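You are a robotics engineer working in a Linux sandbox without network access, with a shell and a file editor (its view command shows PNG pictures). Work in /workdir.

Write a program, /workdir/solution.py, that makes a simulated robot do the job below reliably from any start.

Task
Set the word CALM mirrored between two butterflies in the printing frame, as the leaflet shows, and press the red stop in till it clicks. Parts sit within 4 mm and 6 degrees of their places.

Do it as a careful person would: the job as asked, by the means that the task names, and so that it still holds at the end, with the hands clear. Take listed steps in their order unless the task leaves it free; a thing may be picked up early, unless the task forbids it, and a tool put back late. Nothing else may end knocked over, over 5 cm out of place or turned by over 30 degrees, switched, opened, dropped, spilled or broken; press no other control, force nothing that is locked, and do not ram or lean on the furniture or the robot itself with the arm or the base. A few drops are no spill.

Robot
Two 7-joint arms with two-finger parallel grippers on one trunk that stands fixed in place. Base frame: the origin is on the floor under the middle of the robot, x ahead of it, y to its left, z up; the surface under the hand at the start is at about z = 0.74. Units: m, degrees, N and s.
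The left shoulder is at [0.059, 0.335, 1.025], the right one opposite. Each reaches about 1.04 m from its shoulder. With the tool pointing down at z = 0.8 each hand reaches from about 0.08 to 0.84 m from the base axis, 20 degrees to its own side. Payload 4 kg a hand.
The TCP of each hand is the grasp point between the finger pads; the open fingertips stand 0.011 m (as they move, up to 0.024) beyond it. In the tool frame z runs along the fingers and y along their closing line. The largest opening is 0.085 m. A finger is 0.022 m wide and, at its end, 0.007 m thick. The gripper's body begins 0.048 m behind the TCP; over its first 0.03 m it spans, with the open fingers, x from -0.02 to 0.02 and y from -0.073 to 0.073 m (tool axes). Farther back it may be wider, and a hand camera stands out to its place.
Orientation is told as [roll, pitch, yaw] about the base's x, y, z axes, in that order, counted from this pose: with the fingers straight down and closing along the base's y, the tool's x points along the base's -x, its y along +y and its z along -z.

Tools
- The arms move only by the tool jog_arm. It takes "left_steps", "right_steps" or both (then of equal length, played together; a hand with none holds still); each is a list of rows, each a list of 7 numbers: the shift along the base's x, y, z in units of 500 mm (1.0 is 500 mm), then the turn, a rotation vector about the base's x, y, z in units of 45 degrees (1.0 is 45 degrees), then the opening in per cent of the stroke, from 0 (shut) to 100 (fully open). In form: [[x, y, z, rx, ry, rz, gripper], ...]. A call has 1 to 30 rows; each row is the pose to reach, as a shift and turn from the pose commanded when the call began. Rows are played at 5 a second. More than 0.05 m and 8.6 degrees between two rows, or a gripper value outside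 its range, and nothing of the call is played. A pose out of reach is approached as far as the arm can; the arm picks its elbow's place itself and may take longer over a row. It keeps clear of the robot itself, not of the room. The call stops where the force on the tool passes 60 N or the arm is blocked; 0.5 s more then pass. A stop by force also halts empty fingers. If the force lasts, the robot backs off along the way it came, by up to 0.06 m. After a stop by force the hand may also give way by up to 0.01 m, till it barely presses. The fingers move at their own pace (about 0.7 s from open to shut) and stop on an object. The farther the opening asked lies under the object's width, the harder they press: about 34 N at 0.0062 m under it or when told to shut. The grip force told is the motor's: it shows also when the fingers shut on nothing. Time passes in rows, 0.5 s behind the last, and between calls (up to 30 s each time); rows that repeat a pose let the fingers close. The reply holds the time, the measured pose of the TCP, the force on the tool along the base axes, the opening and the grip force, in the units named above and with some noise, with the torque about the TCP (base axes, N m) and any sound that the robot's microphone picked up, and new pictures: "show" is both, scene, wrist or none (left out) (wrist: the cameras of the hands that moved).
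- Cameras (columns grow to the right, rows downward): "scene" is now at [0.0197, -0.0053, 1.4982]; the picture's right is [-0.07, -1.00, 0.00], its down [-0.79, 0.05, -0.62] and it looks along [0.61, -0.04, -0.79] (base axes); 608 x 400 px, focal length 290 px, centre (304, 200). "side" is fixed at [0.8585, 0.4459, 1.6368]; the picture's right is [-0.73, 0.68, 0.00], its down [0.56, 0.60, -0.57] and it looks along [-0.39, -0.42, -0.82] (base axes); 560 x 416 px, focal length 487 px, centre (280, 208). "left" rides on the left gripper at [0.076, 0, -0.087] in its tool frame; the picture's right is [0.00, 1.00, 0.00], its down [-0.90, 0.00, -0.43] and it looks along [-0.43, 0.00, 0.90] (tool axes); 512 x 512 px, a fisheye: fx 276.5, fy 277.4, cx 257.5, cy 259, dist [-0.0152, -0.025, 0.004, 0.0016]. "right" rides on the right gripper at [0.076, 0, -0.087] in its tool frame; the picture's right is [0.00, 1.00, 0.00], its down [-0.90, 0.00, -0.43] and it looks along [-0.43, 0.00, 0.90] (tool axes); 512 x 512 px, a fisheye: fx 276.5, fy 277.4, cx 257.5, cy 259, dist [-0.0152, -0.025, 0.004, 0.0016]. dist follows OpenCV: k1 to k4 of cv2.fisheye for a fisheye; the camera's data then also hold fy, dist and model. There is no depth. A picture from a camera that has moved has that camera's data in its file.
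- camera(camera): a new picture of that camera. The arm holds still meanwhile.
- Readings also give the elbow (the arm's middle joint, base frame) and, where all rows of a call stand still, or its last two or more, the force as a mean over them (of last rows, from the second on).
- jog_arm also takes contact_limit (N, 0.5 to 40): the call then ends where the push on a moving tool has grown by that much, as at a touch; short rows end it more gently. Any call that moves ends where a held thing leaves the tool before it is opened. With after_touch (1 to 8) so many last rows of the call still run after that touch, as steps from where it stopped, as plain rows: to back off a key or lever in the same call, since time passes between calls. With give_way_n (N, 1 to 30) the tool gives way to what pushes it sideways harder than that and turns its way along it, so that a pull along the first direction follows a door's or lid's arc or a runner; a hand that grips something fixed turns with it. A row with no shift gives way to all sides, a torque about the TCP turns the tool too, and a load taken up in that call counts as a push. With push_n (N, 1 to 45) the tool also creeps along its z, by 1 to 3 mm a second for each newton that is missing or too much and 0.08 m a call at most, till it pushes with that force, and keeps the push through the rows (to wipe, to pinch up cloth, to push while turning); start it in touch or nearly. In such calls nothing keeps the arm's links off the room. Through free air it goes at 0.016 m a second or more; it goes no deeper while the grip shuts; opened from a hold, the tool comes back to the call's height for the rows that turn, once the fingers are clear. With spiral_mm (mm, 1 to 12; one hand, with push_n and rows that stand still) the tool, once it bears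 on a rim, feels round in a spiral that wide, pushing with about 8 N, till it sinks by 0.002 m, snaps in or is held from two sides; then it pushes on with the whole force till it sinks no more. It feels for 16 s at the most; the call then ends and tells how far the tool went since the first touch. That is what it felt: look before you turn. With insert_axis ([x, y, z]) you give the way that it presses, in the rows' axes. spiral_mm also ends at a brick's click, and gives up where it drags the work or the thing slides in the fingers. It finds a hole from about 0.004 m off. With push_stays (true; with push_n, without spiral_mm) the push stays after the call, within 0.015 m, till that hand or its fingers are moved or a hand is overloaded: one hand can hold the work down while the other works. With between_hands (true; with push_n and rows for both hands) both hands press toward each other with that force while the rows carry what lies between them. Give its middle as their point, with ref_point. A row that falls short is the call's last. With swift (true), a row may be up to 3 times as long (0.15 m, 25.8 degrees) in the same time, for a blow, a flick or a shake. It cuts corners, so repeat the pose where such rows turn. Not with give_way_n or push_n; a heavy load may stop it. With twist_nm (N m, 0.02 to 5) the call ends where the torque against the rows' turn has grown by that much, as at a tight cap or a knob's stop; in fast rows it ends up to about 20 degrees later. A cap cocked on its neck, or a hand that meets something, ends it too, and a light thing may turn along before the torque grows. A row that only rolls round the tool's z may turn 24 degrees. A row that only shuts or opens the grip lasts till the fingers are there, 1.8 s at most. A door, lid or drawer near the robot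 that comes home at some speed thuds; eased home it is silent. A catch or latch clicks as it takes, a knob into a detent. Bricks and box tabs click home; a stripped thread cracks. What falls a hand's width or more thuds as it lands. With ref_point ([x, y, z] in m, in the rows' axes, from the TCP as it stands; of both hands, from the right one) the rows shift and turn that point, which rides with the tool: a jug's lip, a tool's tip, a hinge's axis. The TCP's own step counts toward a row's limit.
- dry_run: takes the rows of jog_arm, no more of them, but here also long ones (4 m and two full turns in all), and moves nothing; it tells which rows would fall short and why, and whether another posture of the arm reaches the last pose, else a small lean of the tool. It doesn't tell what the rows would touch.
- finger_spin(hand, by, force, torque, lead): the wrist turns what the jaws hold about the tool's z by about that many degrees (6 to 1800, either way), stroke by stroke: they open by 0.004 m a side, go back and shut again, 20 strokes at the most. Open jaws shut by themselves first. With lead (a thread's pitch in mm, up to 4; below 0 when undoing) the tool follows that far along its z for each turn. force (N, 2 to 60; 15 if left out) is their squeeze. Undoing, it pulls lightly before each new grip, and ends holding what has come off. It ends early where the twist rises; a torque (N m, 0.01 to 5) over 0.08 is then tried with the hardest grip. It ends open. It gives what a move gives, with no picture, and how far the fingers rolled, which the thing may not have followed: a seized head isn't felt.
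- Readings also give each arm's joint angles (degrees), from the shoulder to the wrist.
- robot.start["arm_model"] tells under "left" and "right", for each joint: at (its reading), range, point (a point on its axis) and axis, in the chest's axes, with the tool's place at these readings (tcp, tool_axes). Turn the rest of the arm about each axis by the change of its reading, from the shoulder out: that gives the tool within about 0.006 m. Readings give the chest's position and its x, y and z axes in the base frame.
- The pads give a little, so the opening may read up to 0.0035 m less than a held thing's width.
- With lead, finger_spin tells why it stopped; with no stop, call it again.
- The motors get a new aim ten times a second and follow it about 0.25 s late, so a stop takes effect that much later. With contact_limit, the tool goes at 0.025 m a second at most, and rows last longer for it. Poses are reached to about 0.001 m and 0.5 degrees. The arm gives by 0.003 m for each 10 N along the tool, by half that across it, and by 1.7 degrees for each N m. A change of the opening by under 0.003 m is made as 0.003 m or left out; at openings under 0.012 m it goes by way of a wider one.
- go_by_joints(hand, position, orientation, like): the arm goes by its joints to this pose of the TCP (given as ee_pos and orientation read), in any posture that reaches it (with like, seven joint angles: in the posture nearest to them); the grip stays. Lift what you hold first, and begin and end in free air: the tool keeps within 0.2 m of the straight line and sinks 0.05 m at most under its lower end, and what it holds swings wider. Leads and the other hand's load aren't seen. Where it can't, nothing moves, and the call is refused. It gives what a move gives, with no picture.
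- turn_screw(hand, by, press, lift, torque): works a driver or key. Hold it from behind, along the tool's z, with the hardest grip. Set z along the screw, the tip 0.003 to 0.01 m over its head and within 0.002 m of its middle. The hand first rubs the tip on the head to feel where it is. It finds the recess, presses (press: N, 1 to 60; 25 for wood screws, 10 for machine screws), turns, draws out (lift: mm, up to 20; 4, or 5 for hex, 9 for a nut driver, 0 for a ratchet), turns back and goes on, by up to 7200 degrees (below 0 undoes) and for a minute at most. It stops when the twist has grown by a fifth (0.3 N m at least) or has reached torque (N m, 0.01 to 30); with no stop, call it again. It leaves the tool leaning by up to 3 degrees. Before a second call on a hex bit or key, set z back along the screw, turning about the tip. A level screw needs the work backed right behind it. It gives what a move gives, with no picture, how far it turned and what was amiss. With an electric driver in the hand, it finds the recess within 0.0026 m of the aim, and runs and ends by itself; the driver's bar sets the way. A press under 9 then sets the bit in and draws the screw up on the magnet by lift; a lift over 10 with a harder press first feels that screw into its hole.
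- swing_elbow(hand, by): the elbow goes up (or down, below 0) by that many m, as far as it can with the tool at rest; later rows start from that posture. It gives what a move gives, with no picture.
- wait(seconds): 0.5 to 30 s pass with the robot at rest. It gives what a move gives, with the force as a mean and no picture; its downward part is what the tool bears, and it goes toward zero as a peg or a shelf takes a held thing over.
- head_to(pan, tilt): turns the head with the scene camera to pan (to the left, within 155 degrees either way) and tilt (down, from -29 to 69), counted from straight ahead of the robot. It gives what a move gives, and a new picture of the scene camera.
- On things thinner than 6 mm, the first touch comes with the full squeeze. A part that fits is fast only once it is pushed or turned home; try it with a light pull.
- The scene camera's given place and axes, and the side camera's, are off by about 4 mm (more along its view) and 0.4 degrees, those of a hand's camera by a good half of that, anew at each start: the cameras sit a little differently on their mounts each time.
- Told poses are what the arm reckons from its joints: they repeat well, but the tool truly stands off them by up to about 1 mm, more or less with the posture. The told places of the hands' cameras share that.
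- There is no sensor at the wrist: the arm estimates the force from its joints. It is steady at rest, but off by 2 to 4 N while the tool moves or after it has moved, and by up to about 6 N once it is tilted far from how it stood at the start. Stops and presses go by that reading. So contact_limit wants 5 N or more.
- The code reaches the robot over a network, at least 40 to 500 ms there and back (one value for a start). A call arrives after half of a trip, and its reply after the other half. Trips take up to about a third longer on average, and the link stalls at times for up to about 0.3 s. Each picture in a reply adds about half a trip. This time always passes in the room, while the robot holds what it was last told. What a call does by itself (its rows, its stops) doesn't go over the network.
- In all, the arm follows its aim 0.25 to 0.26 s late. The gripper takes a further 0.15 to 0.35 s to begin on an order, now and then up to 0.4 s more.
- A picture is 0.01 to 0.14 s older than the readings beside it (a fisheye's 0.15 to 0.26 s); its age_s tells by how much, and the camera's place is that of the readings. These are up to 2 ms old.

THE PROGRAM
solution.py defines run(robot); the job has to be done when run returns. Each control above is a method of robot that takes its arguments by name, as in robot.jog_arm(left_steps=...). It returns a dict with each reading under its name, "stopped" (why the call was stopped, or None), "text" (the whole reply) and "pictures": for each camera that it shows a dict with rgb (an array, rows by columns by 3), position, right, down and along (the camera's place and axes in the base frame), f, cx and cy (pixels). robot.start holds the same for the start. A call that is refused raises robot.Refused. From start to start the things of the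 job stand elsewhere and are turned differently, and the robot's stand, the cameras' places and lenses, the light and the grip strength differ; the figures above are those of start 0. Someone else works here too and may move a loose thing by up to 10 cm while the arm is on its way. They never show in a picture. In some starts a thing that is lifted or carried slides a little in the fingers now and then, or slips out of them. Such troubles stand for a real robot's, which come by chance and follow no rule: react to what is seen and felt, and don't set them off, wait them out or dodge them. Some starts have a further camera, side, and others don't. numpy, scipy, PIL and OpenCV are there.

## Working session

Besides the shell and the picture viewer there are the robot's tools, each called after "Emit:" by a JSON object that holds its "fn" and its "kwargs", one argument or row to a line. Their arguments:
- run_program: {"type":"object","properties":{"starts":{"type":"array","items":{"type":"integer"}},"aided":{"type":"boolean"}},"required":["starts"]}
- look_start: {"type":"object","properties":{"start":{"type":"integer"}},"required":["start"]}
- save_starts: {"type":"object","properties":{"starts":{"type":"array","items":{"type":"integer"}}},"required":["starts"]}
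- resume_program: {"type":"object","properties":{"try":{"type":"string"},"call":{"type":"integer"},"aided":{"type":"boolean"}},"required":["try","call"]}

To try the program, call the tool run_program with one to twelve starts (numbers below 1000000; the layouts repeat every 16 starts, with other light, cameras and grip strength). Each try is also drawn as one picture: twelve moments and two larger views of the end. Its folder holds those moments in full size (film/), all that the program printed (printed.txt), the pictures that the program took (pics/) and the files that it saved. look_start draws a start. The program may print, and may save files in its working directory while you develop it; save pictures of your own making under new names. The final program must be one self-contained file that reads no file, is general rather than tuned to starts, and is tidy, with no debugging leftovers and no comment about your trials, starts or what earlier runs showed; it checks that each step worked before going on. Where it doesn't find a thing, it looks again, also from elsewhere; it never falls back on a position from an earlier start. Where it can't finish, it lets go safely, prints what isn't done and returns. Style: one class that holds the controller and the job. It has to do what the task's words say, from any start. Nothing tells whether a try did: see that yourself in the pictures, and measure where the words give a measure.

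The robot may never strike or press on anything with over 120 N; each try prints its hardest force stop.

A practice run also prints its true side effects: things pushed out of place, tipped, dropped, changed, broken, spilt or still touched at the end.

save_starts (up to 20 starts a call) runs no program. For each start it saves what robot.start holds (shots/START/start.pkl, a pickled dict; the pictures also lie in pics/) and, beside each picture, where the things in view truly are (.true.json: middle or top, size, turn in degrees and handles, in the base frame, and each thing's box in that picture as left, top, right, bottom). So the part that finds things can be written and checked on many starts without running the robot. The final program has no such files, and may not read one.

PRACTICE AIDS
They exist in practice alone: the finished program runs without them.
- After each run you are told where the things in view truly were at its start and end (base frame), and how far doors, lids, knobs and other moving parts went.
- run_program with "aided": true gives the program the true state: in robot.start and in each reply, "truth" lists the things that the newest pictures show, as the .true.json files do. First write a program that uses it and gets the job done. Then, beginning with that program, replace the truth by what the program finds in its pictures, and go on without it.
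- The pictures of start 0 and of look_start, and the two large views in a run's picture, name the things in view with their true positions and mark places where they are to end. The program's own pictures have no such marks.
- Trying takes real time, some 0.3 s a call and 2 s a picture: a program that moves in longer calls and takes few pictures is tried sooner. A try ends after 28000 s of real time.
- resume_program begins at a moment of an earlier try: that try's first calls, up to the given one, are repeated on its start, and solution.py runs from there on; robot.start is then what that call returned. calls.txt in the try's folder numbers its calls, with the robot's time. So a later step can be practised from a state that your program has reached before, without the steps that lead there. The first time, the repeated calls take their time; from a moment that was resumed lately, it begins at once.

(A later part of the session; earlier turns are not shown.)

```bash
cd /workdir && sed -n 1170,1520p solution.py
```

```text
        return places

    def best_place(self, hand, grip, places, part):
        """The cheapest of these places at which a hand with that grip can set a part down, and its cost."""
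        options = [(place.cost + 2 * strain ** 2, place.pose) for place in places
                   if grip[:3, 2] @ place.up < -0.49 and (strain := posture(hand, place.pose @ grip).strain) < 1]
        return next(((cost, pose) for cost, pose in sorted(options, key=lambda option: option[0])
                     if self.clearance(pose @ grip, 0.05, TABLE - 0.02, part) > 2 * MM), None)

    def firm_grip(self, part, pose, closing, approach, up):
        """The grip from that direction that has most of the pads on a part, and has room both now and with that face up."""
        half, across = half_size(part.kind), np.cross(closing, approach)
        axes, width = np.array([across, closing, approach]), grip_width(part.kind, closing)
        on_face = abs(closing) * Z * relief(part.kind) / 2
        tips = on_face + grid((0, -4, 4, -7, 7, -10, 10), [0], range(6, -9, -2)) * MM @ axes
        corners = tips[:, None] + grid((-FINGER_WIDTH / 2, FINGER_WIDTH / 2), (-width / 2 - 0.012, width / 2 + 0.012), [0]) @ axes
        pads = tips[:, None] + grid(np.linspace(-0.01, 0.01, 11), [0], np.linspace(-0.019, -0.001, 10)) @ axes
        share = (np.abs(pads) < half).all(2).mean(1)
        room_now, room_then = carry(pose, corners)[..., 2].min(1) - TABLE, (corners @ up).min(1) + abs(up) @ half
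        usable = (share > 0.17) & (room_now > 0.003) & (room_then > 0.003)
        for index in sorted(np.flatnonzero(usable), key=lambda index: 15 * abs(tips[index] @ across) - share[index]):
            grip = grip_pose(part.kind, closing, approach, tips[index])
            opening = self.opening_for(pose @ grip, width, part)
            if opening:
                cost = 0.5 / share[index] + opening[1] + on_face.any()
                return Record(pose=pose, grip=grip, width=width, opening=opening[0], to_frame=False, cost=cost)
        return None

    def plans_to_stage(self, part, poses):
        """The ways to set a part down on a bare spot, turned so that it is nearer to going into the frame."""
        places, plans = self.resting_places(part), []
        ways = (X, -X, Y, -Y, Z, -Z)
        for pose, closing, pitch, up in itertools.product(poses, ways, range(0, 360, 15), ways):
            approach = turn(pitch * closing) @ np.roll(closing, 1)
            if abs(closing @ pose[2, :3]) < 0.5 and approach @ pose[2, :3] < -0.49 and approach @ up < -0.49:
                plan = self.firm_grip(part, pose, closing, approach, up)
                for hand in SIDE if plan else ():
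                    strain = posture(hand, pose @ plan.grip).strain
                    place = strain < 1 and self.best_place(hand, plan.grip, [place for place in places if place.up @ up > 0], part)
                    if place:
                        cost = plan.cost + place[0] + 2 * strain ** 2 + 0.3 * (hand != self.hand)
                        plans.append(Record(**{**vars(plan), "hand": hand, "goal": place[1], "cost": cost}))
        return sorted(plans, key=lambda plan: plan.cost)

    def choose_plan(self, part):
        """The best plan that is in reach and whose grip hasn't just missed."""
        planners = (self.plans_to_set, self.plans_to_stage)[0 if part.read and part.kind == LINE[len(self.line)] else 1:]
        # Fingers that graze the end of the line may lift its last part along, so they keep a margin there if they can.
        for margin, planner in itertools.product((0.003, 0.0015, 0), planners):
            self.margin = margin
            plans = [plan for plan in planner(part, self.poses_of(part))
                     if not any(np.allclose(plan.pose @ plan.grip, tool, atol=0.12) for tool in self.missed)]
            for plan in plans[:8]:
                self.use(plan.hand)
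                if self.can_reach(plan.hand, [plan.pose @ plan.grip, plan.goal @ plan.grip]):
                    return plan
        self.missed = []
        self.park()
        raise RuntimeError(f"no hand can take the {part.kind}")

    # ------------------------------------------------------------ handling

    def pick(self, part, plan):
        """Takes a part after a last look at it from two places, and lifts it."""
        before = plan.pose @ plan.grip @ rigid(origin=-0.045 * Z)
        beside = max((before @ rigid(origin=(0, side * 0.05, -0.015)) for side in (1, -1)),
                     key=lambda pose: min(self.clearance(pose, plan.opening, TABLE) / 0.015, 1) - posture(self.hand, pose).strain / 3)
        self.opening[self.hand], views = plan.opening, []
        for pose in (beside, before) if self.clearance(beside, plan.opening, TABLE) > 0.008 else (before,):
            self.travel(pose)
            views.append(self.snap())
        pose = fit_pose(views, part.kind, plan.pose, leeway=(5, 5, 5, 5, 5, 5), covers=self.covers())
        pose = fit_pose(views, part.kind, levelled(pose), (2, 1.5), (5, 5, 5, 0.1, 0.1, 0.1), self.covers())
        last = judge(views[-1:], part.kind, pose, self.covers())
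        if last.score < 0.38 or np.linalg.norm(pose[:3, 3] - plan.pose[:3, 3]) > 0.006:
            raise RuntimeError(f"the {part.kind} isn't where it was")
        goal = pose @ plan.grip
        if not self.can_reach(self.hand, [goal, shifted(goal, 0.045 * Z)]):
            raise RuntimeError(f"the {self.hand} arm couldn't lift the {part.kind} with this grip")
        self.in_doubt |= self.on_frame(pose[:3, 3])
        if (self.move(goal @ rigid(origin=-0.012 * Z), 0.005, contact_limit=7)
                or self.nudge(goal[:3, 3] - self.tool[:3, 3], 0.003, contact_limit=7)):
            raise RuntimeError(f"the fingers met something on their way round the {part.kind}")
        self.set_fingers(0.0)
        if not -0.0045 < self.gap - plan.width < 0.002:
            raise RuntimeError(f"the fingers didn't close on the {part.kind}")
        self.parts = [other for other in self.parts if other is not part]
        between = carry(inverse(self.tool), pose[:3, 3]) * (1, 0, 1) + Y * inverse(plan.grip)[1, 3]
        self.held = Record(kind=part.kind, pose=rigid(plan.grip[:3, :3].T, between), width=plan.width)
        if self.nudge(0.04 * Z, 0.008):
            self.lower()
            raise RuntimeError(f"the {part.kind} didn't come up")

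    def refit_held(self, view):
        """Finds how the part sits in the fingers now, and tells whether it was seen there."""
        kind, held = self.held.kind, view.tool @ self.held.pose
        closing, upright = np.abs(self.held.pose[1, :3]), np.abs(held[2, :3])

        def fit(shift, pitch, leeway, swing):
            start = rigid(turn(pitch * view.tool[:3, 1]) @ held[:3, :3], held[:3, 3] + shift * MM)
            leeway = np.r_[0.5 * closing + leeway * (1 - closing), 0.05 + swing * closing]
            return judge([view], kind, fit_pose([view], kind, start, (8, 5, 3, 2, 1.5, 1.5), leeway))

        sunk = max((fit(-drop * Z, 0, 0.2 + 2 * upright, 0) for drop in (0, 4)), key=lambda fit: fit.score)
        starts = itertools.product((0 * Z, 5 * Z, 5 * X, -5 * X), (0, -12, 12))
        swung = max((fit(view.tool[:3, :3] @ shift, pitch, 5, 10) for shift, pitch in starts), key=lambda fit: fit.score)
        apart = inverse(sunk.pose) @ swung.pose
        differs = np.linalg.norm(apart[:3, 3]) > 0.005 or np.linalg.norm(turn_vector(apart[:3, :3])) > 5.5
        best = swung if swung.score > sunk.score + (0.07 if differs else 0.22) else sunk
        if best.score > 0.45:
            # One view tells the distance poorly, but no part slides upward.
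            back, rise = unit(best.pose[:3, 3] - view.pose[:3, 3]) if best is swung else -Z, max(0, best.pose[2, 3] - held[2, 3])
            self.held.pose = inverse(view.tool) @ shifted(best.pose, back * rise / max(-back[2], 0.5))
        return best.score > 0.45

    def release(self):
        """Counts the held part among the loose ones again, where it is now."""
        part, self.held = Record(kind=self.held.kind, pose=self.tool @ self.held.pose, score=0, read=True), None
        self.parts.append(part)
        if part.kind == "stop":
            self.stop_top = part.pose[:3, 2]

    def let_go(self):
        """Opens the fingers a little and draws them off whatever is between them."""
        if self.held:
            self.release()
        self.set_fingers(min(self.gap + 0.012, STROKE))
        self.nudge(0.015 * Z - 0.02 * self.tool[:3, 2], 0.008)

    def put_down(self, goal):
        """Sets the held part down on the table, by touch."""
        self.travel(shifted(goal, 0.04 * Z) @ inverse(self.held.pose))
        self.refit_held(self.snap())
        tool = goal @ inverse(self.held.pose)
        if self.move(shifted(tool, 0.012 * Z), 0.005, contact_limit=7):
            # Whatever lies there counts as an unread part from now on, so that another spot is chosen.
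            self.parts.append(Record(kind=self.held.kind, pose=goal, score=0, read=False))
            raise RuntimeError(f"something is in the way of the {self.held.kind}")
        self.move(shifted(tool, -0.006 * Z), 0.001, contact_limit=5)
        self.let_go()

    def put_aside(self):
        """Sets the held part down on a bare spot, after something has gone wrong."""
        self.nudge(0.03 * Z, 0.005)
        part = Record(kind=self.held.kind)
        place = self.best_place(self.hand, inverse(self.held.pose), self.resting_places(part), part)
        if place is None:
            self.lower()
        else:
            self.put_down(place[1])

    def lower(self):
        """Sets the held part down on whatever lies under it."""
        self.nudge((TABLE - self.tool[2, 3]) * Z, 0.003, contact_limit=5)
        self.let_go()

    def insert(self):
        """Lowers the held part into the slot, slides it up to its neighbour and lets go."""
        kind, seat = self.held.kind, self.seat()
        hover = shifted(self.frame @ seat, 0.05 * Z) @ inverse(self.held.pose)
        overlook = shifted(hover, (self.frame[:3, 3] - hover[:3, 3] - 0.04 * hover[:3, 0]) * (1, 1, 0) + 0.02 * Z)
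        views = []
        if posture(self.hand, overlook).strain < 1 and self.clearance(overlook, DEPTH, TABLE) > 0.012:
            self.travel(overlook)
            views.append(self.snap())
            self.refit_frame(views)
        self.travel(shifted(self.frame @ seat, 0.032 * Z) @ inverse(self.held.pose))
        views.append(self.snap())
        if not self.refit_held(views[-1]):
            raise RuntimeError(f"the {kind} wasn't seen in the fingers")
        if not (self.refit_frame(views) or self.refit_frame(views[-1:])):
            self.in_doubt = True
            raise RuntimeError("the frame wasn't seen")
        seat = self.frame @ seat

        def off_seat():
            return carry(inverse(seat), (self.tool @ self.held.pose)[:3, 3])

        def go(way, step, **limits):
            return self.nudge(seat[:3, :3] @ way, step, **limits)

        fingers = carry(seat @ inverse(self.held.pose), hand_points(DEPTH))
        lowest = max(0, self.frame[2, 3] - fingers[:, 2].min())
        beside = [box_distance(fingers, pose, half + (2 * Y - X) * MM).min() for pose, half in map(box_of, self.set_parts())]
        if lowest > 0.0035 or min(beside, default=0) < 0:
            raise RuntimeError(f"the {kind} has slid too far in the fingers")
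        entry = np.array([0 if kind == "stop" else 0.003, 0, SLOT_DEPTH + 0.002])
        # Until the part is in, any of the others may have fallen into its way.
        self.suspects = sorted(set(LINE[len(self.line):]))
        self.move(seat @ rigid(origin=(0.0035, 0, 0.028)) @ inverse(self.held.pose), 0.004)
        if go(np.array([0.0035, 0, SLOT_DEPTH + 0.005]) - off_seat(), 0.003, contact_limit=7):
            raise RuntimeError(f"the {kind} met something over the slot")
        for along, aside in ((0, 0), (0, 0), (-1, 1), (-1, -1), (0, 2), (0, -2)):
            go((entry + np.array([along, aside, 0]) * MM - off_seat()) * (0.9, 0.8, 1), 0.001, contact_limit=7)
            go((min(lowest + 0.0025, 0.0045) - off_seat()[2]) * Z, 0.001, contact_limit=8)
            if off_seat()[2] < SLOT_DEPTH - 0.004:
                break
            go((SLOT_DEPTH + 0.005 - off_seat()[2]) * Z, 0.002)
        else:
            raise RuntimeError(f"the {kind} didn't go into the slot")
        if kind == "stop":
            go((0.002 - off_seat()[0]) * X, 0.001)
        else:
            go((-0.002 - off_seat()[0]) * X, 0.001)
            go(0.001 * X, 0.001)
        go(-0.004 * Z, 0.001, contact_limit=5)
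        self.let_go()

    def sits(self, index, views):
        """Whether the views show a part of the line in its place, the right way round."""
        kind, seat, covers = LINE[index], self.frame @ self.seat(index), self.covers()
        covers = covers[:index] + covers[index + (index < len(self.line)):]
        fit = judge(views, kind, fit_pose(views, kind, seat, leeway=(3, 0.5, 0.5, 0.5, 0.5, 0.5), covers=covers), covers)
        off = inverse(seat) @ fit.pose
        # The blocks must lie close up, or they leave no room for the stop; that takes up the slack at the red mark.
        along = -0.7 if kind in GLYPHS else 2
        in_place = np.linalg.norm(off[:3, 3] / MM - along * X) < 3.1 and np.linalg.norm(turn_vector(off[:3, :3])) < 5
        return in_place and fit.score > (0.55 if kind in GLYPHS else 0.45)

    def check_seat(self, index, first_views):
        """Whether a part of the line is in its place; looks from more sides before it says no."""
        point = (self.frame @ self.seat(index))[:3, 3]
        more = (self.look_at(point, [twist], 1) for twist in self.easy_twists(point, 20, 110, 200, 65, 155))
        for views in filter(None, itertools.chain([first_views], more)):
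            self.refit_frame(views)
            if self.sits(index, views):
                return True
        return False

    def check_line(self):
        """Looks at the parts that were set; from the first one that is out of place on, they count as loose again."""
        views = self.view_frame(2)
        count = next((index for index in range(len(self.line)) if not self.check_seat(index, views)), len(self.line))
        self.parts += self.set_parts()[count:]
        self.line, self.in_doubt = self.line[:count], False

    def pressing_pose(self, along):
        """The hand and the pose that put the lowest edge of the shut fingertips on the stop's top, that far off its middle."""
        top = carry(self.frame, np.array([SLOT_HALF[0] - WIDTH["stop"] / 2 - MM + along, 0, TYPE_HEIGHT - SLOT_DEPTH]))
        tips = grid((-1, 1), (-1, 1), [1]) * (*TIPS_HALF, tip_length(0))
        options = []
        for hand, twist, lean in itertools.product(SIDE, range(0, 360, 90), (0, 10, 20, 30, 40)):
            axes = turn(lean * unit(np.cross(top - SHOULDER[hand], Z))) @ self.frame[:3, :3] @ turn(twist * Z) @ TOOL_DOWN
            corners = tips @ axes.T
            pose = rigid(axes, top - corners[corners[:, 2] < corners[:, 2].min() + 0.001].mean(0))
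            strain = posture(hand, pose).strain
            if strain < 1 and box_distance(carry(pose, hand_points(0)), *self.leaflet).min() > 0.01:
                options.append((2 * strain ** 2 + (lean / 15) ** 2 + 0.3 * (hand != self.hand) + 0.3 * (twist % 180 == 0), hand, pose))
        if not options:
            raise RuntimeError("no hand can press the stop")
        return min(options, key=lambda option: option[0])[1:]

    def press_stop(self, along):
        """Presses on the stop, harder and harder as long as the fingertips stay on it; tells whether it clicked."""
        hand, pose = self.pressing_pose(along)
        self.use(hand)
        self.opening[hand] = 0.0
        self.travel(shifted(pose, 0.025 * Z))
        self.nudge(pose[:3, 3] - self.tool[:3, 3] + 0.008 * Z, 0.004, contact_limit=7)
        self.nudge(pose[:3, 3] - self.tool[:3, 3] - 0.006 * Z, 0.001, contact_limit=5)
        # The arm yields outward under a push, so a way that leans toward the shoulder presses straight down.
        way = unit(0.3 * self.inward() - Z)
        for force in (10, 16, 21, 26):
            if not self.clicked and np.linalg.norm(self.tool[:3, 3] - pose[:3, 3]) < 0.006:
                self.play([self.aim[hand]] * 6, push_n=force, insert_axis=way.tolist())
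        self.nudge(-0.065 * way, 0.008)
        self.aim[hand] = self.tool
        return self.clicked

    # ------------------------------------------------------------ the steps

    def advance(self):
        """Brings the next part a step on: to a better place on the table, or into the frame for good."""
        part = self.stray_part()
        if self.in_doubt and not part:
            self.check_line()
            part = self.stray_part()
        index = len(self.line)
        part = part or self.locate(LINE[index], (self.frame @ self.seat())[:3, 3])
        self.vain.append(part.pose[:3, 3])
        plan = self.choose_plan(part)
        self.missed.append(plan.pose @ plan.grip)
        self.pick(part, plan)
        self.vain, self.clicked = [], False
        if not plan.to_frame:
            self.put_down(plan.goal)
            self.missed = []
            return
        self.insert()
        self.missed, self.opening[self.hand] = [], STROKE
        self.travel(shifted(self.aim[self.hand], 0.02 * Z))
        if not self.check_seat(index, [self.snap()]):
            raise RuntimeError(f"the {part.kind} doesn't sit in its place")
        self.suspects = []
        if part.kind == "stop" and not self.clicked and not any(self.press_stop(along * MM) for along in (0, -3, 3)):
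            self.stop_top = -Z
            raise RuntimeError("the stop doesn't click this way up")
        self.parts.pop()
        self.line.append(part.kind)

    def set_next(self):
        """Gets the next part into the frame, beginning anew when a step goes wrong."""
        count, troubles = len(self.line), 0
        for _ in range(36):
            try:
                if self.held:
                    self.put_aside()
                self.advance()
            except (RuntimeError, self.robot.Refused) as trouble:
                print(f"Trying again: {trouble}.")
                troubles += 1
                if troubles > 14:
                    break
                if not self.held:
                    self.let_go()
            if len(self.line) > count:
                return
        raise RuntimeError(f"the {LINE[len(self.line)]} couldn't be set")

    def clear_hands(self):
        """Sets down what is still held and takes the hand away."""
        for step in (self.put_aside, self.lower, self.park):
            try:
                if bool(self.held) != (step == self.park):
                    step()
            except (RuntimeError, self.robot.Refused) as trouble:
                print(f"While clearing the hands: {trouble}.")

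    def run(self):
        try:
            self.park()
            self.use("right")
            self.park()
            self.find_scene()
            for hand in ("right", "left"):
                self.survey(hand, SURVEYS[0])
            while len(self.line) < len(LINE):
                self.set_next()
            self.check_line()
            if len(self.line) < len(LINE):
                raise RuntimeError(f"the {LINE[len(self.line)]} is no longer in its place")
            print("The line is set and the stop has clicked.")
        except Exception as trouble:
            print(f"Not done: {trouble}. Not known to be set: {', '.join(LINE[len(self.line):]) or 'nothing'}.")
        self.clear_hands()


def run(robot):
    Typesetter(robot).run()
```

Emit:
{"fn": "run_program", "kwargs": {
  "starts": [262,263,264,265,266,267,268,269,270,271,272,273],
  "aided": false
}}

```text
start 262: the program ran to its end; ended at 761 s after 354 calls; force stops 0; side effects: none; picture: runs/039_start262/film.png
truly, at the start (base frame, m): printing frame middle [0.608, -0.191, 0.75], turned 133.0 degrees; butterfly ornament middle [0.705, 0.022, 0.758], turned 139.0 degrees; letter m block middle [0.591, 0.151, 0.758], turned -110.0 degrees; letter l block middle [0.557, -0.351, 0.756], turned -12.0 degrees; letter a block middle [0.533, 0.231, 0.758], turned 179.0 degrees; letter c block middle [0.575, -0.453, 0.758], turned -7.0 degrees; butterfly ornament middle [0.683, -0.552, 0.758], turned 139.0 degrees; end stop middle [0.608, -0.563, 0.754], turned -164.0 degrees; sorts board middle [0.642, -0.47, 0.743], turned -90.0 degrees; letter p block middle [0.697, -0.495, 0.758], turned -86.0 degrees; type board middle [0.628, 0.118, 0.743], turned -92.0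 degrees; letter e block middle [0.679, 0.136, 0.758], turned -97.0 degrees
truly, at the end (base frame, m): printing frame middle [0.608, -0.191, 0.75], turned 133.0 degrees; butterfly ornament middle [0.662, -0.247, 0.762], turned 133.0 degrees; letter m block middle [0.639, -0.224, 0.762], turned 133.0 degrees; letter l block middle [0.622, -0.205, 0.762], turned 133.0 degrees; letter a block middle [0.605, -0.188, 0.762], turned 133.0 degrees; letter c block middle [0.588, -0.17, 0.762], turned 133.0 degrees; butterfly ornament middle [0.568, -0.148, 0.762], turned 133.0 degrees; end stop middle [0.549, -0.129, 0.762], turned 134.0 degrees; sorts board middle [0.642, -0.47, 0.743], turned -90.0 degrees; letter p block middle [0.697, -0.495, 0.758], turned -86.0 degrees; type board middle [0.628, 0.118, 0.743], turned -92.0 degrees; letter e block middle [0.679, 0.136, 0.758], turned -97.0 degrees
The line is set and the stop has clicked.

start 263: the program ran to its end; ended at 637 s after 295 calls; force stops 0; side effects: none; picture: runs/039_start263/film.png
truly, at the start (base frame, m): printing frame middle [0.601, -0.011, 0.75], turned -72.0 degrees; butterfly ornament middle [0.601, 0.379, 0.758], turned 32.0 degrees; letter m block middle [0.657, 0.208, 0.758], turned -108.0 degrees; letter l block middle [0.543, -0.337, 0.758], turned -60.0 degrees; letter a block middle [0.473, 0.2, 0.754], turned 6.0 degrees; letter c block middle [0.64, -0.224, 0.758], turned 111.0 degrees; butterfly ornament middle [0.504, -0.414, 0.756], turned 116.0 degrees; end stop middle [0.605, -0.44, 0.754], turned -92.0 degrees; sorts board middle [0.617, -0.335, 0.743], turned -86.0 degrees; letter p block middle [0.674, -0.356, 0.758], turned -82.0 degrees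; type board middle [0.591, 0.281, 0.743], turned -86.0 degrees; letter e block middle [0.639, 0.305, 0.758], turned -91.0 degrees
truly, at the end (base frame, m): printing frame middle [0.601, -0.01, 0.75], turned -72.0 degrees; butterfly ornament middle [0.577, 0.063, 0.762], turned -72.0 degrees; letter m block middle [0.587, 0.032, 0.762], turned -72.0 degrees; letter l block middle [0.595, 0.008, 0.762], turned -72.0 degrees; letter a block middle [0.602, -0.015, 0.762], turned -72.0 degrees; letter c block middle [0.61, -0.039, 0.762], turned -72.0 degrees; butterfly ornament middle [0.619, -0.067, 0.762], turned -72.0 degrees; end stop middle [0.628, -0.092, 0.762], turned 108.0 degrees; type board middle [0.591, 0.281, 0.743], turned -86.0 degrees; sorts board middle [0.617, -0.335, 0.743], turned -86.0 degrees; letter e block middle [0.639, 0.305, 0.758], turned -91.0 degrees; letter p block middle [0.674, -0.356, 0.758], turned -82.0 degrees
Trying again: the fingers didn't close on the butterfly.
The line is set and the stop has clicked.

start 264: the program ran to its end; ended at 1053 s after 595 calls; force stops 0; side effects: none; picture: runs/039_start264/film.png
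truly, at the start (base frame, m): printing frame middle [0.655, -0.079, 0.75], turned -136.0 degrees; butterfly ornament middle [0.679, 0.166, 0.758], turned -156.0 degrees; letter m block middle [0.574, 0.39, 0.757], turned 45.0 degrees; letter l block middle [0.524, -0.379, 0.755], turned 34.0 degrees; letter a block middle [0.638, 0.395, 0.755], turned 99.0 degrees; letter c block middle [0.544, -0.308, 0.758], turned 107.0 degrees; butterfly ornament middle [0.718, -0.312, 0.758], turned 170.0 degrees; end stop middle [0.633, -0.41, 0.754], turned 22.0 degrees; sorts board middle [0.644, -0.33, 0.743], turned -91.0 degrees; letter p block middle [0.699, -0.356, 0.758], turned -87.0 degrees; type board middle [0.629, 0.272, 0.743], turned -94.0 degrees; letter e block middle [0.68, 0.288, 0.758], turned -99.0 degrees; wood type leaflet middle [0.877, 0.053, 0.873], turned -89.0 degrees
truly, at the end (base frame, m): printing frame middle [0.655, -0.079, 0.75], turned -136.0 degrees; butterfly ornament middle [0.613, -0.12, 0.762], turned -136.0 degrees; letter m block middle [0.687, -0.048, 0.762], turned -136.0 degrees; letter l block middle [0.669, -0.066, 0.762], turned -136.0 degrees; letter a block middle [0.652, -0.082, 0.762], turned -136.0 degrees; letter c block middle [0.634, -0.1, 0.762], turned -136.0 degrees; butterfly ornament middle [0.711, -0.026, 0.762], turned -136.0 degrees; end stop middle [0.594, -0.139, 0.762], turned 45.0 degrees; type board middle [0.629, 0.272, 0.743], turned -94.0 degrees; sorts board middle [0.644, -0.33, 0.743], turned -91.0 degrees; letter e block middle [0.68, 0.288, 0.758], turned -99.0 degrees; letter p block middle [0.699, -0.356, 0.758], turned -87.0 degrees
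Trying again: the butterfly slipped out of the fingers.
Trying again: the butterfly slipped out of the fingers.
Trying again: the stop doesn't click this way up.
The line is set and the stop has clicked.

start 265: the program ran to its end; ended at 747 s after 413 calls; force stops 0; side effects: none; picture: runs/039_start265/film.png
truly, at the start (base frame, m): printing frame middle [0.645, 0.01, 0.75], turned 116.0 degrees; butterfly ornament middle [0.562, 0.22, 0.758], turned 108.0 degrees; letter m block middle [0.758, 0.166, 0.752], turned 25.0 degrees; letter l block middle [0.546, -0.358, 0.758], turned -87.0 degrees; letter a block middle [0.658, 0.389, 0.758], turned -135.0 degrees; letter c block middle [0.677, -0.274, 0.758], turned 11.0 degrees; butterfly ornament middle [0.616, -0.297, 0.758], turned 57.0 degrees; end stop middle [0.589, -0.406, 0.757], turned -79.0 degrees; type board middle [0.636, 0.292, 0.743], turned -90.0 degrees; letter e block middle [0.686, 0.311, 0.758], turned -95.0 degrees; sorts board middle [0.622, -0.318, 0.743], turned -79.0 degrees; letter p block middle [0.681, -0.332, 0.758], turned -75.0 degrees
truly, at the end (base frame, m): printing frame middle [0.645, 0.01, 0.75], turned 116.0 degrees; butterfly ornament middle [0.62, 0.063, 0.762], turned 116.0 degrees; letter m block middle [0.665, -0.03, 0.762], turned 116.0 degrees; letter l block middle [0.654, -0.007, 0.762], turned 116.0 degrees; letter a block middle [0.644, 0.014, 0.762], turned 116.0 degrees; letter c block middle [0.633, 0.037, 0.762], turned 116.0 degrees; butterfly ornament middle [0.679, -0.059, 0.762], turned 116.0 degrees; end stop middle [0.608, 0.088, 0.762], turned -64.0 degrees; sorts board middle [0.622, -0.318, 0.743], turned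 -79.0 degrees; type board middle [0.636, 0.292, 0.743], turned -90.0 degrees; letter p block middle [0.681, -0.332, 0.758], turned -75.0 degrees; letter e block middle [0.686, 0.311, 0.758], turned -95.0 degrees
Trying again: the butterfly slipped out of the fingers.
Trying again: the butterfly slipped out of the fingers.
Trying again: the butterfly slipped out of the fingers.
Trying again: the butterfly slipped out of the fingers.
The line is set and the stop has clicked.

start 266: the program ran to its end; ended at 622 s after 325 calls; force stops 0; side effects: none; picture: runs/039_start266/film.png
truly, at the start (base frame, m): printing frame middle [0.585, -0.086, 0.75], turned 56.0 degrees; butterfly ornament middle [0.685, 0.246, 0.758], turned -90.0 degrees; letter m block middle [0.558, 0.209, 0.758], turned 87.0 degrees; letter l block middle [0.618, -0.47, 0.758], turned -43.0 degrees; letter a block middle [0.468, 0.295, 0.756], turned -170.0 degrees; letter c block middle [0.625, -0.282, 0.758], turned 173.0 degrees; butterfly ornament middle [0.568, -0.271, 0.758], turned -60.0 degrees; end stop middle [0.486, -0.466, 0.754], turned -97.0 degrees; type board middle [0.587, 0.24, 0.743], turned -88.0 degrees; letter e block middle [0.636, 0.261, 0.758], turned -93.0 degrees; sorts board middle [0.574, -0.368, 0.743], turned -96.0 degrees; letter p block middle [0.626, -0.399, 0.758], turned -92.0 degrees
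truly, at the end (base frame, m): printing frame middle [0.585, -0.087, 0.75], turned 56.0 degrees; butterfly ornament middle [0.618, -0.038, 0.762], turned 56.0 degrees; letter m block middle [0.56, -0.123, 0.762], turned 56.0 degrees; letter l block middle [0.574, -0.102, 0.762], turned 56.0 degrees; letter a block middle [0.588, -0.083, 0.762], turned 56.0 degrees; letter c block middle [0.602, -0.062, 0.762], turned 56.0 degrees; butterfly ornament middle [0.542, -0.15, 0.762], turned 56.0 degrees; end stop middle [0.634, -0.016, 0.762], turned 55.0 degrees; sorts board middle [0.574, -0.368, 0.743], turned -96.0 degrees; letter p block middle [0.626, -0.399, 0.758], turned -92.0 degrees; type board middle [0.587, 0.24, 0.743], turned -88.0 degrees; letter e block middle [0.637, 0.261, 0.758], turned -93.0 degrees
Trying again: the fingers didn't close on the butterfly.
Trying again: the stop slipped out of the fingers.
The line is set and the stop has clicked.

start 267: the program ran to its end; ended at 534 s after 288 calls; force stops 0; side effects: none; picture: runs/039_start267/film.png
truly, at the start (base frame, m): printing frame middle [0.604, 0.007, 0.75], turned 68.0 degrees; butterfly ornament middle [0.63, 0.266, 0.758], turned -88.0 degrees; letter m block middle [0.699, 0.191, 0.756], turned -25.0 degrees; letter l block middle [0.669, -0.407, 0.756], turned -141.0 degrees; letter a block middle [0.496, 0.23, 0.758], turned -159.0 degrees; letter c block middle [0.559, -0.368, 0.758], turned 7.0 degrees; butterfly ornament middle [0.587, -0.265, 0.758], turned -47.0 degrees; end stop middle [0.512, -0.406, 0.754], turned -136.0 degrees; type board middle [0.573, 0.285, 0.743], turned -86.0 degrees; sorts board middle [0.561, -0.36, 0.743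], turned -119.0 degrees; letter e block middle [0.621, 0.308, 0.758], turned -91.0 degrees; letter p block middle [0.597, -0.408, 0.758], turned -115.0 degrees
truly, at the end (base frame, m): printing frame middle [0.604, 0.007, 0.75], turned 68.0 degrees; butterfly ornament middle [0.627, 0.061, 0.762], turned 68.0 degrees; letter m block middle [0.587, -0.034, 0.762], turned 68.0 degrees; letter l block middle [0.596, -0.011, 0.762], turned 68.0 degrees; letter a block middle [0.605, 0.011, 0.762], turned 68.0 degrees; letter c block middle [0.615, 0.034, 0.762], turned 68.0 degrees; butterfly ornament middle [0.575, -0.065, 0.762], turned 68.0 degrees; end stop middle [0.636, 0.086, 0.762], turned -112.0 degrees; sorts board middle [0.561, -0.36, 0.743], turned -119.0 degrees; letter p block middle [0.597, -0.408, 0.758], turned -115.0 degrees; type board middle [0.573, 0.285, 0.743], turned -86.0 degrees; letter e block middle [0.621, 0.308, 0.758], turned -91.0 degrees
The line is set and the stop has clicked.

start 268: the program ran to its end; ended at 865 s after 434 calls; force stops 0; side effects: none; picture: runs/039_start268/film.png
truly, at the start (base frame, m): printing frame middle [0.615, -0.192, 0.75], turned -143.0 degrees; butterfly ornament middle [0.678, 0.221, 0.758], turned 92.0 degrees; letter m block middle [0.63, 0.097, 0.758], turned -176.0 degrees; letter l block middle [0.676, -0.367, 0.758], turned 141.0 degrees; letter a block middle [0.614, 0.041, 0.758], turned -5.0 degrees; letter c block middle [0.527, -0.499, 0.752], turned 173.0 degrees; butterfly ornament middle [0.544, -0.392, 0.755], turned -161.0 degrees; end stop middle [0.625, -0.566, 0.752], turned -107.0 degrees; type board middle [0.63, 0.134, 0.743], turned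 -90.0 degrees; sorts board middle [0.664, -0.446, 0.743], turned -92.0 degrees; letter e block middle [0.681, 0.154, 0.758], turned -95.0 degrees; letter p block middle [0.718, -0.472, 0.758], turned -88.0 degrees
truly, at the end (base frame, m): printing frame middle [0.616, -0.191, 0.75], turned -143.0 degrees; butterfly ornament middle [0.569, -0.227, 0.762], turned -143.0 degrees; letter m block middle [0.651, -0.165, 0.762], turned -143.0 degrees; letter l block middle [0.631, -0.18, 0.762], turned -143.0 degrees; letter a block middle [0.612, -0.194, 0.762], turned -143.0 degrees; letter c block middle [0.591, -0.209, 0.762], turned -143.0 degrees; butterfly ornament middle [0.677, -0.145, 0.762], turned -143.0 degrees; end stop middle [0.547, -0.243, 0.762], turned 37.0 degrees; sorts board middle [0.664, -0.446, 0.743], turned -92.0 degrees; type board middle [0.63, 0.134, 0.743], turned -90.0 degrees; letter p block middle [0.718, -0.472, 0.758], turned -88.0 degrees; letter e block middle [0.681, 0.154, 0.758], turned -95.0 degrees
Trying again: the C isn't where it was.
Trying again: the C slipped out of the fingers.
The line is set and the stop has clicked.

start 269: the program ran to its end; ended at 506 s after 276 calls; force stops 0; side effects: none; picture: runs/039_start269/film.png
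truly, at the start (base frame, m): printing frame middle [0.609, -0.038, 0.75], turned -111.0 degrees; butterfly ornament middle [0.676, 0.178, 0.758], turned -114.0 degrees; letter m block middle [0.624, 0.26, 0.758], turned 53.0 degrees; letter l block middle [0.551, -0.339, 0.758], turned -7.0 degrees; letter a block middle [0.614, 0.352, 0.758], turned 100.0 degrees; letter c block middle [0.641, -0.355, 0.758], turned -68.0 degrees; butterfly ornament middle [0.545, -0.218, 0.758], turned 104.0 degrees; end stop middle [0.605, -0.432, 0.751], turned -116.0 degrees; type board middle [0.641, 0.271, 0.743], turned -85.0 degrees; letter e block middle [0.689, 0.295, 0.758], turned -90.0 degrees; sorts board middle [0.64, -0.308, 0.743], turned -91.0 degrees
truly, at the end (base frame, m): printing frame middle [0.61, -0.038, 0.75], turned -111.0 degrees; butterfly ornament middle [0.637, 0.034, 0.762], turned -111.0 degrees; letter m block middle [0.625, 0.004, 0.762], turned -111.0 degrees; letter l block middle [0.616, -0.02, 0.762], turned -111.0 degrees; letter a block middle [0.608, -0.042, 0.762], turned -111.0 degrees; letter c block middle [0.599, -0.066, 0.762], turned -111.0 degrees; butterfly ornament middle [0.589, -0.093, 0.762], turned -111.0 degrees; end stop middle [0.579, -0.118, 0.762], turned 69.0 degrees; sorts board middle [0.64, -0.308, 0.743], turned -91.0 degrees; type board middle [0.641, 0.271, 0.743], turned -85.0 degrees; letter p block middle [0.694, -0.335, 0.758], turned -87.0 degrees; letter e block middle [0.689, 0.295, 0.758], turned -90.0 degrees
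The line is set and the stop has clicked.

start 270: the program ran to its end; ended at 639 s after 359 calls; force stops 0; side effects: none; picture: runs/039_start270/film.png
truly, at the start (base frame, m): printing frame middle [0.63, -0.07, 0.75], turned -86.0 degrees; butterfly ornament middle [0.609, 0.136, 0.758], turned -160.0 degrees; letter m block middle [0.52, 0.14, 0.758], turned 81.0 degrees; letter l block middle [0.634, -0.338, 0.758], turned 17.0 degrees; letter a block middle [0.59, 0.311, 0.758], turned -49.0 degrees; letter c block middle [0.579, -0.228, 0.752], turned 82.0 degrees; butterfly ornament middle [0.524, -0.358, 0.758], turned 36.0 degrees; end stop middle [0.57, -0.486, 0.751], turned -89.0 degrees; type board middle [0.582, 0.236, 0.743], turned -97.0 degrees; sorts board middle [0.575, -0.363, 0.743], turned -89.0 degrees; letter e block middle [0.634, 0.249, 0.758], turned -102.0 degrees; letter p block middle [0.63, -0.387, 0.758], turned -85.0 degrees; wood type leaflet middle [0.842, -0.126, 0.873], turned -89.0 degrees
truly, at the end (base frame, m): printing frame middle [0.63, -0.07, 0.75], turned -86.0 degrees; butterfly ornament middle [0.625, 0.007, 0.762], turned -86.0 degrees; letter m block middle [0.628, -0.025, 0.762], turned -86.0 degrees; letter l block middle [0.629, -0.051, 0.762], turned -87.0 degrees; letter a block middle [0.631, -0.074, 0.762], turned -87.0 degrees; letter c block middle [0.632, -0.1, 0.762], turned -87.0 degrees; butterfly ornament middle [0.634, -0.129, 0.762], turned -87.0 degrees; end stop middle [0.635, -0.156, 0.762], turned 94.0 degrees; sorts board middle [0.575, -0.363, 0.743], turned -89.0 degrees; letter p block middle [0.63, -0.387, 0.758], turned -85.0 degrees; type board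 middle [0.582, 0.236, 0.743], turned -97.0 degrees; letter e block middle [0.634, 0.249, 0.758], turned -102.0 degrees
Trying again: the C slipped out of the fingers.
Trying again: the stop slipped out of the fingers.
The line is set and the stop has clicked.

start 271: the program ran to its end; ended at 537 s after 297 calls; force stops 0; side effects: none; picture: runs/039_start271/film.png
truly, at the start (base frame, m): printing frame middle [0.708, -0.005, 0.75], turned -12.0 degrees; butterfly ornament middle [0.653, 0.241, 0.758], turned -37.0 degrees; letter m block middle [0.747, 0.337, 0.758], turned 67.0 degrees; letter l block middle [0.625, -0.205, 0.758], turned -133.0 degrees; letter a block middle [0.749, 0.216, 0.758], turned -97.0 degrees; letter c block middle [0.776, -0.217, 0.758], turned -40.0 degrees; butterfly ornament middle [0.574, -0.326, 0.758], turned -156.0 degrees; end stop middle [0.577, -0.403, 0.748], turned -19.0 degrees; sorts board middle [0.693, -0.301, 0.743], turned -105.0 degrees; type board middle [0.666, 0.288, 0.743], turned -108.0 degrees; letter e block middle [0.72, 0.292, 0.758], turned -113.0 degrees; letter p block middle [0.74, -0.339, 0.758], turned -101.0 degrees
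truly, at the end (base frame, m): printing frame middle [0.708, -0.005, 0.75], turned -12.0 degrees; butterfly ornament middle [0.632, 0.011, 0.762], turned -12.0 degrees; letter m block middle [0.664, 0.004, 0.762], turned -12.0 degrees; letter l block middle [0.689, -0.001, 0.762], turned -12.0 degrees; letter a block middle [0.712, -0.006, 0.762], turned -12.0 degrees; letter c block middle [0.737, -0.011, 0.762], turned -12.0 degrees; butterfly ornament middle [0.766, -0.018, 0.762], turned -12.0 degrees; end stop middle [0.792, -0.023, 0.762], turned -12.0 degrees; type board middle [0.666, 0.288, 0.743], turned -108.0 degrees; sorts board middle [0.693, -0.301, 0.743], turned -105.0 degrees; letter e block middle [0.72, 0.292, 0.758], turned -113.0 degrees; letter p block middle [0.74, -0.339, 0.758], turned -101.0 degrees
The line is set and the stop has clicked.

start 272: the program ran to its end; ended at 3034 s after 1382 calls; force stops 0; side effects: none; picture: runs/039_start272/film.png
truly, at the start (base frame, m): printing frame middle [0.607, -0.094, 0.75], turned 155.0 degrees; butterfly ornament middle [0.694, 0.245, 0.757], turned -172.0 degrees; letter m block middle [0.507, 0.182, 0.758], turned 4.0 degrees; letter l block middle [0.556, -0.24, 0.758], turned -32.0 degrees; letter a block middle [0.551, 0.385, 0.757], turned 3.0 degrees; letter c block middle [0.485, -0.283, 0.758], turned -1.0 degrees; butterfly ornament middle [0.602, -0.433, 0.758], turned -114.0 degrees; end stop middle [0.531, -0.431, 0.754], turned 57.0 degrees; sorts board middle [0.589, -0.34, 0.743], turned -93.0 degrees; letter p block middle [0.642, -0.368, 0.758], turned -89.0 degrees; type board middle [0.581, 0.267, 0.743], turned -96.0 degrees; letter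 e block middle [0.633, 0.281, 0.758], turned -101.0 degrees; wood type leaflet middle [0.876, -0.065, 0.873], turned -87.0 degrees
truly, at the end (base frame, m): printing frame middle [0.607, -0.094, 0.75], turned 155.0 degrees; butterfly ornament middle [0.694, 0.245, 0.757], turned -173.0 degrees; letter m block middle [0.648, -0.113, 0.762], turned 155.0 degrees; letter l block middle [0.625, -0.102, 0.762], turned 155.0 degrees; letter a block middle [0.599, 0.283, 0.759], turned -146.0 degrees; letter c block middle [0.485, -0.283, 0.758], turned -1.0 degrees; butterfly ornament middle [0.677, -0.127, 0.762], turned 155.0 degrees; end stop middle [0.531, -0.431, 0.754], turned 60.0 degrees; sorts board middle [0.589, -0.34, 0.743], turned -93.0 degrees; type board middle [0.581, 0.267, 0.743], turned -96.0 degrees; letter p block middle [0.642, -0.368, 0.758], turned -89.0 degrees; letter e block middle [0.636, 0.281, 0.758], turned -103.0 degrees
Trying again: the butterfly slipped out of the fingers.
Trying again: the butterfly slipped out of the fingers.
Trying again: the M isn't where it was.
Trying again: the M slipped out of the fingers.
Trying again: the M slipped out of the fingers.
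Trying again: the A slipped out of the fingers.
Trying again: the A wasn't found.
Trying again: the A wasn't found.
Trying again: the A wasn't found.
Trying again: the A wasn't found.
Trying again: the A wasn't found.
Trying again: the A wasn't found.
Trying again: the A wasn't found.
Trying again: the A wasn't found.
Trying again: the A wasn't found.
Trying again: the A wasn't found.
Trying again: the A wasn't found.
Trying again: the A wasn't found.
Trying again: the A wasn't found.
Trying again: the A wasn't found.
Not done: the A couldn't be set. Not known to be set: A, C, butterfly, stop.

start 273: the program ran to its end; ended at 36 s after 17 calls; force stops 0; side effects: none; picture: runs/039_start273/film.png
truly, at the start (base frame, m): printing frame middle [0.674, -0.058, 0.75], turned 131.0 degrees; butterfly ornament middle [0.755, 0.246, 0.752], turned 83.0 degrees; letter m block middle [0.599, 0.344, 0.752], turned 155.0 degrees; letter l block middle [0.573, -0.399, 0.758], turned 117.0 degrees; letter a block middle [0.522, 0.247, 0.758], turned 100.0 degrees; letter c block middle [0.748, -0.367, 0.756], turned 136.0 degrees; butterfly ornament middle [0.523, -0.453, 0.756], turned 79.0 degrees; end stop middle [0.652, -0.47, 0.754], turned -97.0 degrees; type board middle [0.613, 0.2, 0.743], turned -95.0 degrees; letter e block middle [0.665, 0.216, 0.758], turned -100.0 degrees; sorts board middle [0.631, -0.354, 0.743], turned -101.0 degrees
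truly, at the end (base frame, m): printing frame middle [0.674, -0.058, 0.75], turned 131.0 degrees; butterfly ornament middle [0.755, 0.246, 0.752], turned 83.0 degrees; letter m block middle [0.599, 0.344, 0.752], turned 155.0 degrees; letter l block middle [0.573, -0.399, 0.758], turned 117.0 degrees; letter a block middle [0.522, 0.247, 0.758], turned 100.0 degrees; letter c block middle [0.748, -0.367, 0.756], turned 136.0 degrees; butterfly ornament middle [0.523, -0.453, 0.756], turned 79.0 degrees; end stop middle [0.652, -0.47, 0.754], turned -97.0 degrees; sorts board middle [0.631, -0.354, 0.743], turned -101.0 degrees; type board middle [0.613, 0.2, 0.743], turned -95.0 degrees; letter p block middle [0.68, -0.389, 0.758], turned -97.0 degrees; letter e block middle [0.665, 0.216, 0.758], turned -100.0 degrees
Not done: the right camera doesn't show the fingers. Not known to be set: butterfly, M, L, A, C, butterfly, stop.
```

```bash
cd /workdir && ls runs/039_start273 runs/039_start273/pics && cat runs/039_start273/calls.txt | cut -c1-160; ls runs/039_start272/pics | wc -l; cat t35.py; cat dv.py | head -60; cat ed.py; cat p4_dev.py; cat lg.sh
```

```text
runs/039_start273:
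calls.txt
film
film.png
pics
printed.txt
solution.py

runs/039_start273/pics:
000_left.json
000_left.png
000_right.json
000_right.png
000_scene.json
000_scene.png
000_side.json
000_side.png
009_scene.json
009_scene.png
011_right.json
011_right.png
014_right.json
014_right.png
016_right.json
016_right.png
019_right.json
019_right.png
1 3.0 s jog_arm
2 5.7 s go_by_joints
3 7.6 s jog_arm
4 8.8 s go_by_joints
5 11.7 s jog_arm
6 14.5 s go_by_joints
7 16.0 s head_to
8 19.9 s jog_arm
9 20.4 s camera
10 23.2 s jog_arm
11 23.7 s camera
12 26.6 s jog_arm
13 27.0 s camera
14 29.9 s jog_arm
15 30.4 s camera
16 34.2 s jog_arm
17 35.6 s go_by_joints
1002
from dv import *
import sys
V=views_of(sys.argv[1]); calls=list(map(int,sys.argv[2:]))
ims=[]
for i,v in enumerate(V):
    if v.call in calls:
        im=v.image.copy().clip(0,255).astype(np.uint8); cv2.putText(im,f'{i}/{v.call}',(10,30),0,1,(255,255,255),2); ims.append(im)
n=3 if len(ims)>4 else 2
while len(ims)%n: ims.append(ims[0]*0)
save('v/a.png',np.vstack([np.hstack(ims[i:i+n]) for i in range(0,len(ims),n)]))
import pickle,json,glob,time
exec(open('p1_head.py').read()); 
if 'FINGER_OUTLINE' not in globals(): exec(open('p1b.py').read())
exec(compile(open('p2_vision.py').read(),'p2_vision.py','exec'))
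np.set_printoptions(precision=2,suppress=True,linewidth=200)
def truth(s):
    th={}
    for f in glob.glob(f'shots/{s%16}/pics/*.true.json'):
        for t in json.load(open(f))['things']: th[(t['name'],tuple(t['centre']))]=t
    return list(th.values())
def kind_of(n): return 'butterfly' if n[0]=='b' else 'stop' if n[0]=='e' else n[7].upper() if n.startswith('letter') else n
def save(f,rgb): cv2.imwrite(f,np.clip(rgb[:,:,::-1],0,255).astype(np.uint8))
def load(run,mounts=None):
    V=[]
    for d in pickle.load(open(f'runs/{run}/views.pkl','rb')):
        h=d['hand']; v=make_view(d,mounts[h] if mounts else np.eye(4),d['last'][h+'_finger_gap']); v.hand=h; v.tag=d['tag']; v.d=d; V.append(v)
    return V
def draw(v,kind,pose,half=45,sc=3,covers=()):
    c=project(v,pose[:3,3]).round().astype(int); o=c-half
    im=cv2.warpAffine(v.image,np.array([[sc,0,-o[0]*sc],[0,sc,-o[1]*sc]],float),(2*half*sc,2*half*sc),flags=cv2.INTER_CUBIC).clip(0,255).astype(np.uint8)
    e=visible_edges(v,kind,pose,covers)
    for u,col in zip(project(v,e[0]),e[3]): cv2.circle(im,tuple(((u-o)*sc).round().astype(int)),1,(0,255,0) if col.any() else (0,255,255),-1)
    return im
def loadcal(run):
    D=pickle.load(open(f'runs/{run}/views.pkl','rb'))
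    ms={h:fit_mount([make_view(d) for d in D if d['hand']==h and d['last'][h+'_finger_gap']>0.084][:4])[0] for h in {d['hand'] for d in D}}
    return load(run,ms)
def desc(f): 
    R=f.pose[:3,:3]; return f"{f.kind} {f.score:.2f}{'*' if f.read else ''} {f.pose[:3,3]*1000} yaw {heading(R[:,0]):.1f} tilt {np.degrees(np.arccos(np.clip(R[2,2],-1,1))):.0f}"
def views_of(run):
    D=pickle.load(open((glob.glob(f'runs/{run}/views.pkl') or glob.glob(f'runs/{run}*/views.pkl'))[0],'rb'))
    out=[]
    for d in D:
        v=Record(**d['view']); v.image=v.image.astype(np.float32); v.hand=d['hand']; v.call=d['call']; v.frame=d['frame']; v.held=d['held']; v.line=d['line']; v.truth=d.get('truth'); out.append(v)
    return out
class F:
    def __init__(s,p): s.p=p; s.t=open(p).read()
    def rep(s,a,b):
        assert s.t.count(a)>=1,a
        s.t=s.t.replace(a,b); return s
    def block(s,start,end,new):
        i=s.t.index(start); j=s.t.index(end,i) if end else len(s.t)
        s.t=s.t[:i]+new+s.t[j:]; return s
    def save(s): open(s.p,'w').write(s.t)


import pickle, time as _time, traceback
np.set_printoptions(precision=2, suppress=True, linewidth=220)
_LOG, _VIEWS, _NOW, _TRUTH = [], [], [0.0, 0], [None]
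def note(*a):
    _LOG.append(f"[{_NOW[1]} {_NOW[0]:.0f}s] " + " ".join(f"{x:.3f}" if isinstance(x, float) else str(x) for x in a))
def describe(f):
    R = f.pose[:3, :3]
    return f"{f.kind} {getattr(f, 'score', 0):.2f}{'*' if f.read else ''} {f.pose[:3, 3] * 1000} yaw {heading(R[:, 0]):.1f} tilt {tilt(f.pose):.0f}"
def keep(view, job):
    _VIEWS.append(dict(view=view, call=_NOW[1], hand=job.hand, frame=job.frame, held=job.held and dict(vars(job.held)), line=len(job.line), truth=_TRUTH[0]))
    note("snap", len(_VIEWS) - 1)
class _Spy:
    def __init__(self, robot):
        self._r = robot; self.start = robot.start; self.Refused = robot.Refused
    def __getattr__(self, name):
        f = getattr(self._r, name)
        def call(**kw):
            r = f(**kw); _NOW[1] += 1; _NOW[0] = r.get("time", _NOW[0])
            _TRUTH[0] = r.get("truth")
            if r.get("heard"): note("HEARD", r["heard"])
            if name == "go_by_joints": note("   joints", kw["hand"], np.round(r[kw["hand"] + "_joint angles"]), r["stopped"])
            if name == "jog_arm":
                h = "left" if "left_steps" in kw else "right"
                extra = [l for l in r["text"].split("\n") if not l.startswith(("left", "right", "time", "chest", "head"))]
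                note("   .", h[0], len(kw[h + "_steps"]), {k: v for k, v in kw.items() if "steps" not in k} or "", np.array(r[h + "_ee_pos"]) * 1000, np.array(r[h + "_orientation"]),
                     "F", np.array(r[h + "_ft_force"]), "gap %.1f" % (r[h + "_finger_gap"] * 1000), "q", np.round(r[h + "_joint angles"]).astype(int), "E", np.array(r[h + "_elbow"]), r["stopped"] or "", " | ".join(extra)[:400])
            return r
        return call
_run = run
def run(robot):
    t0 = _time.process_time()
    try:
        _run(_Spy(robot))
    except Exception:
        note(traceback.format_exc()); print(traceback.format_exc()[-600:])
    print("time", _NOW, "cpu", round(_time.process_time() - t0))
    open("log.txt", "w").write("\n".join(_LOG))
    for d in _VIEWS:
        v = dict(vars(d["view"])); v.pop("open", None); v["image"] = v["image"].astype(np.uint8); d["view"] = v
    pickle.dump(_VIEWS, open("views.pkl", "wb"))
#!/bin/bash
# lg.sh run [pattern-to-drop]
grep -v "${2:-   \. \|found\|snap\|dry\|^   \|frame}" runs/$1/log.txt | cut -c1-${W:-170}
```

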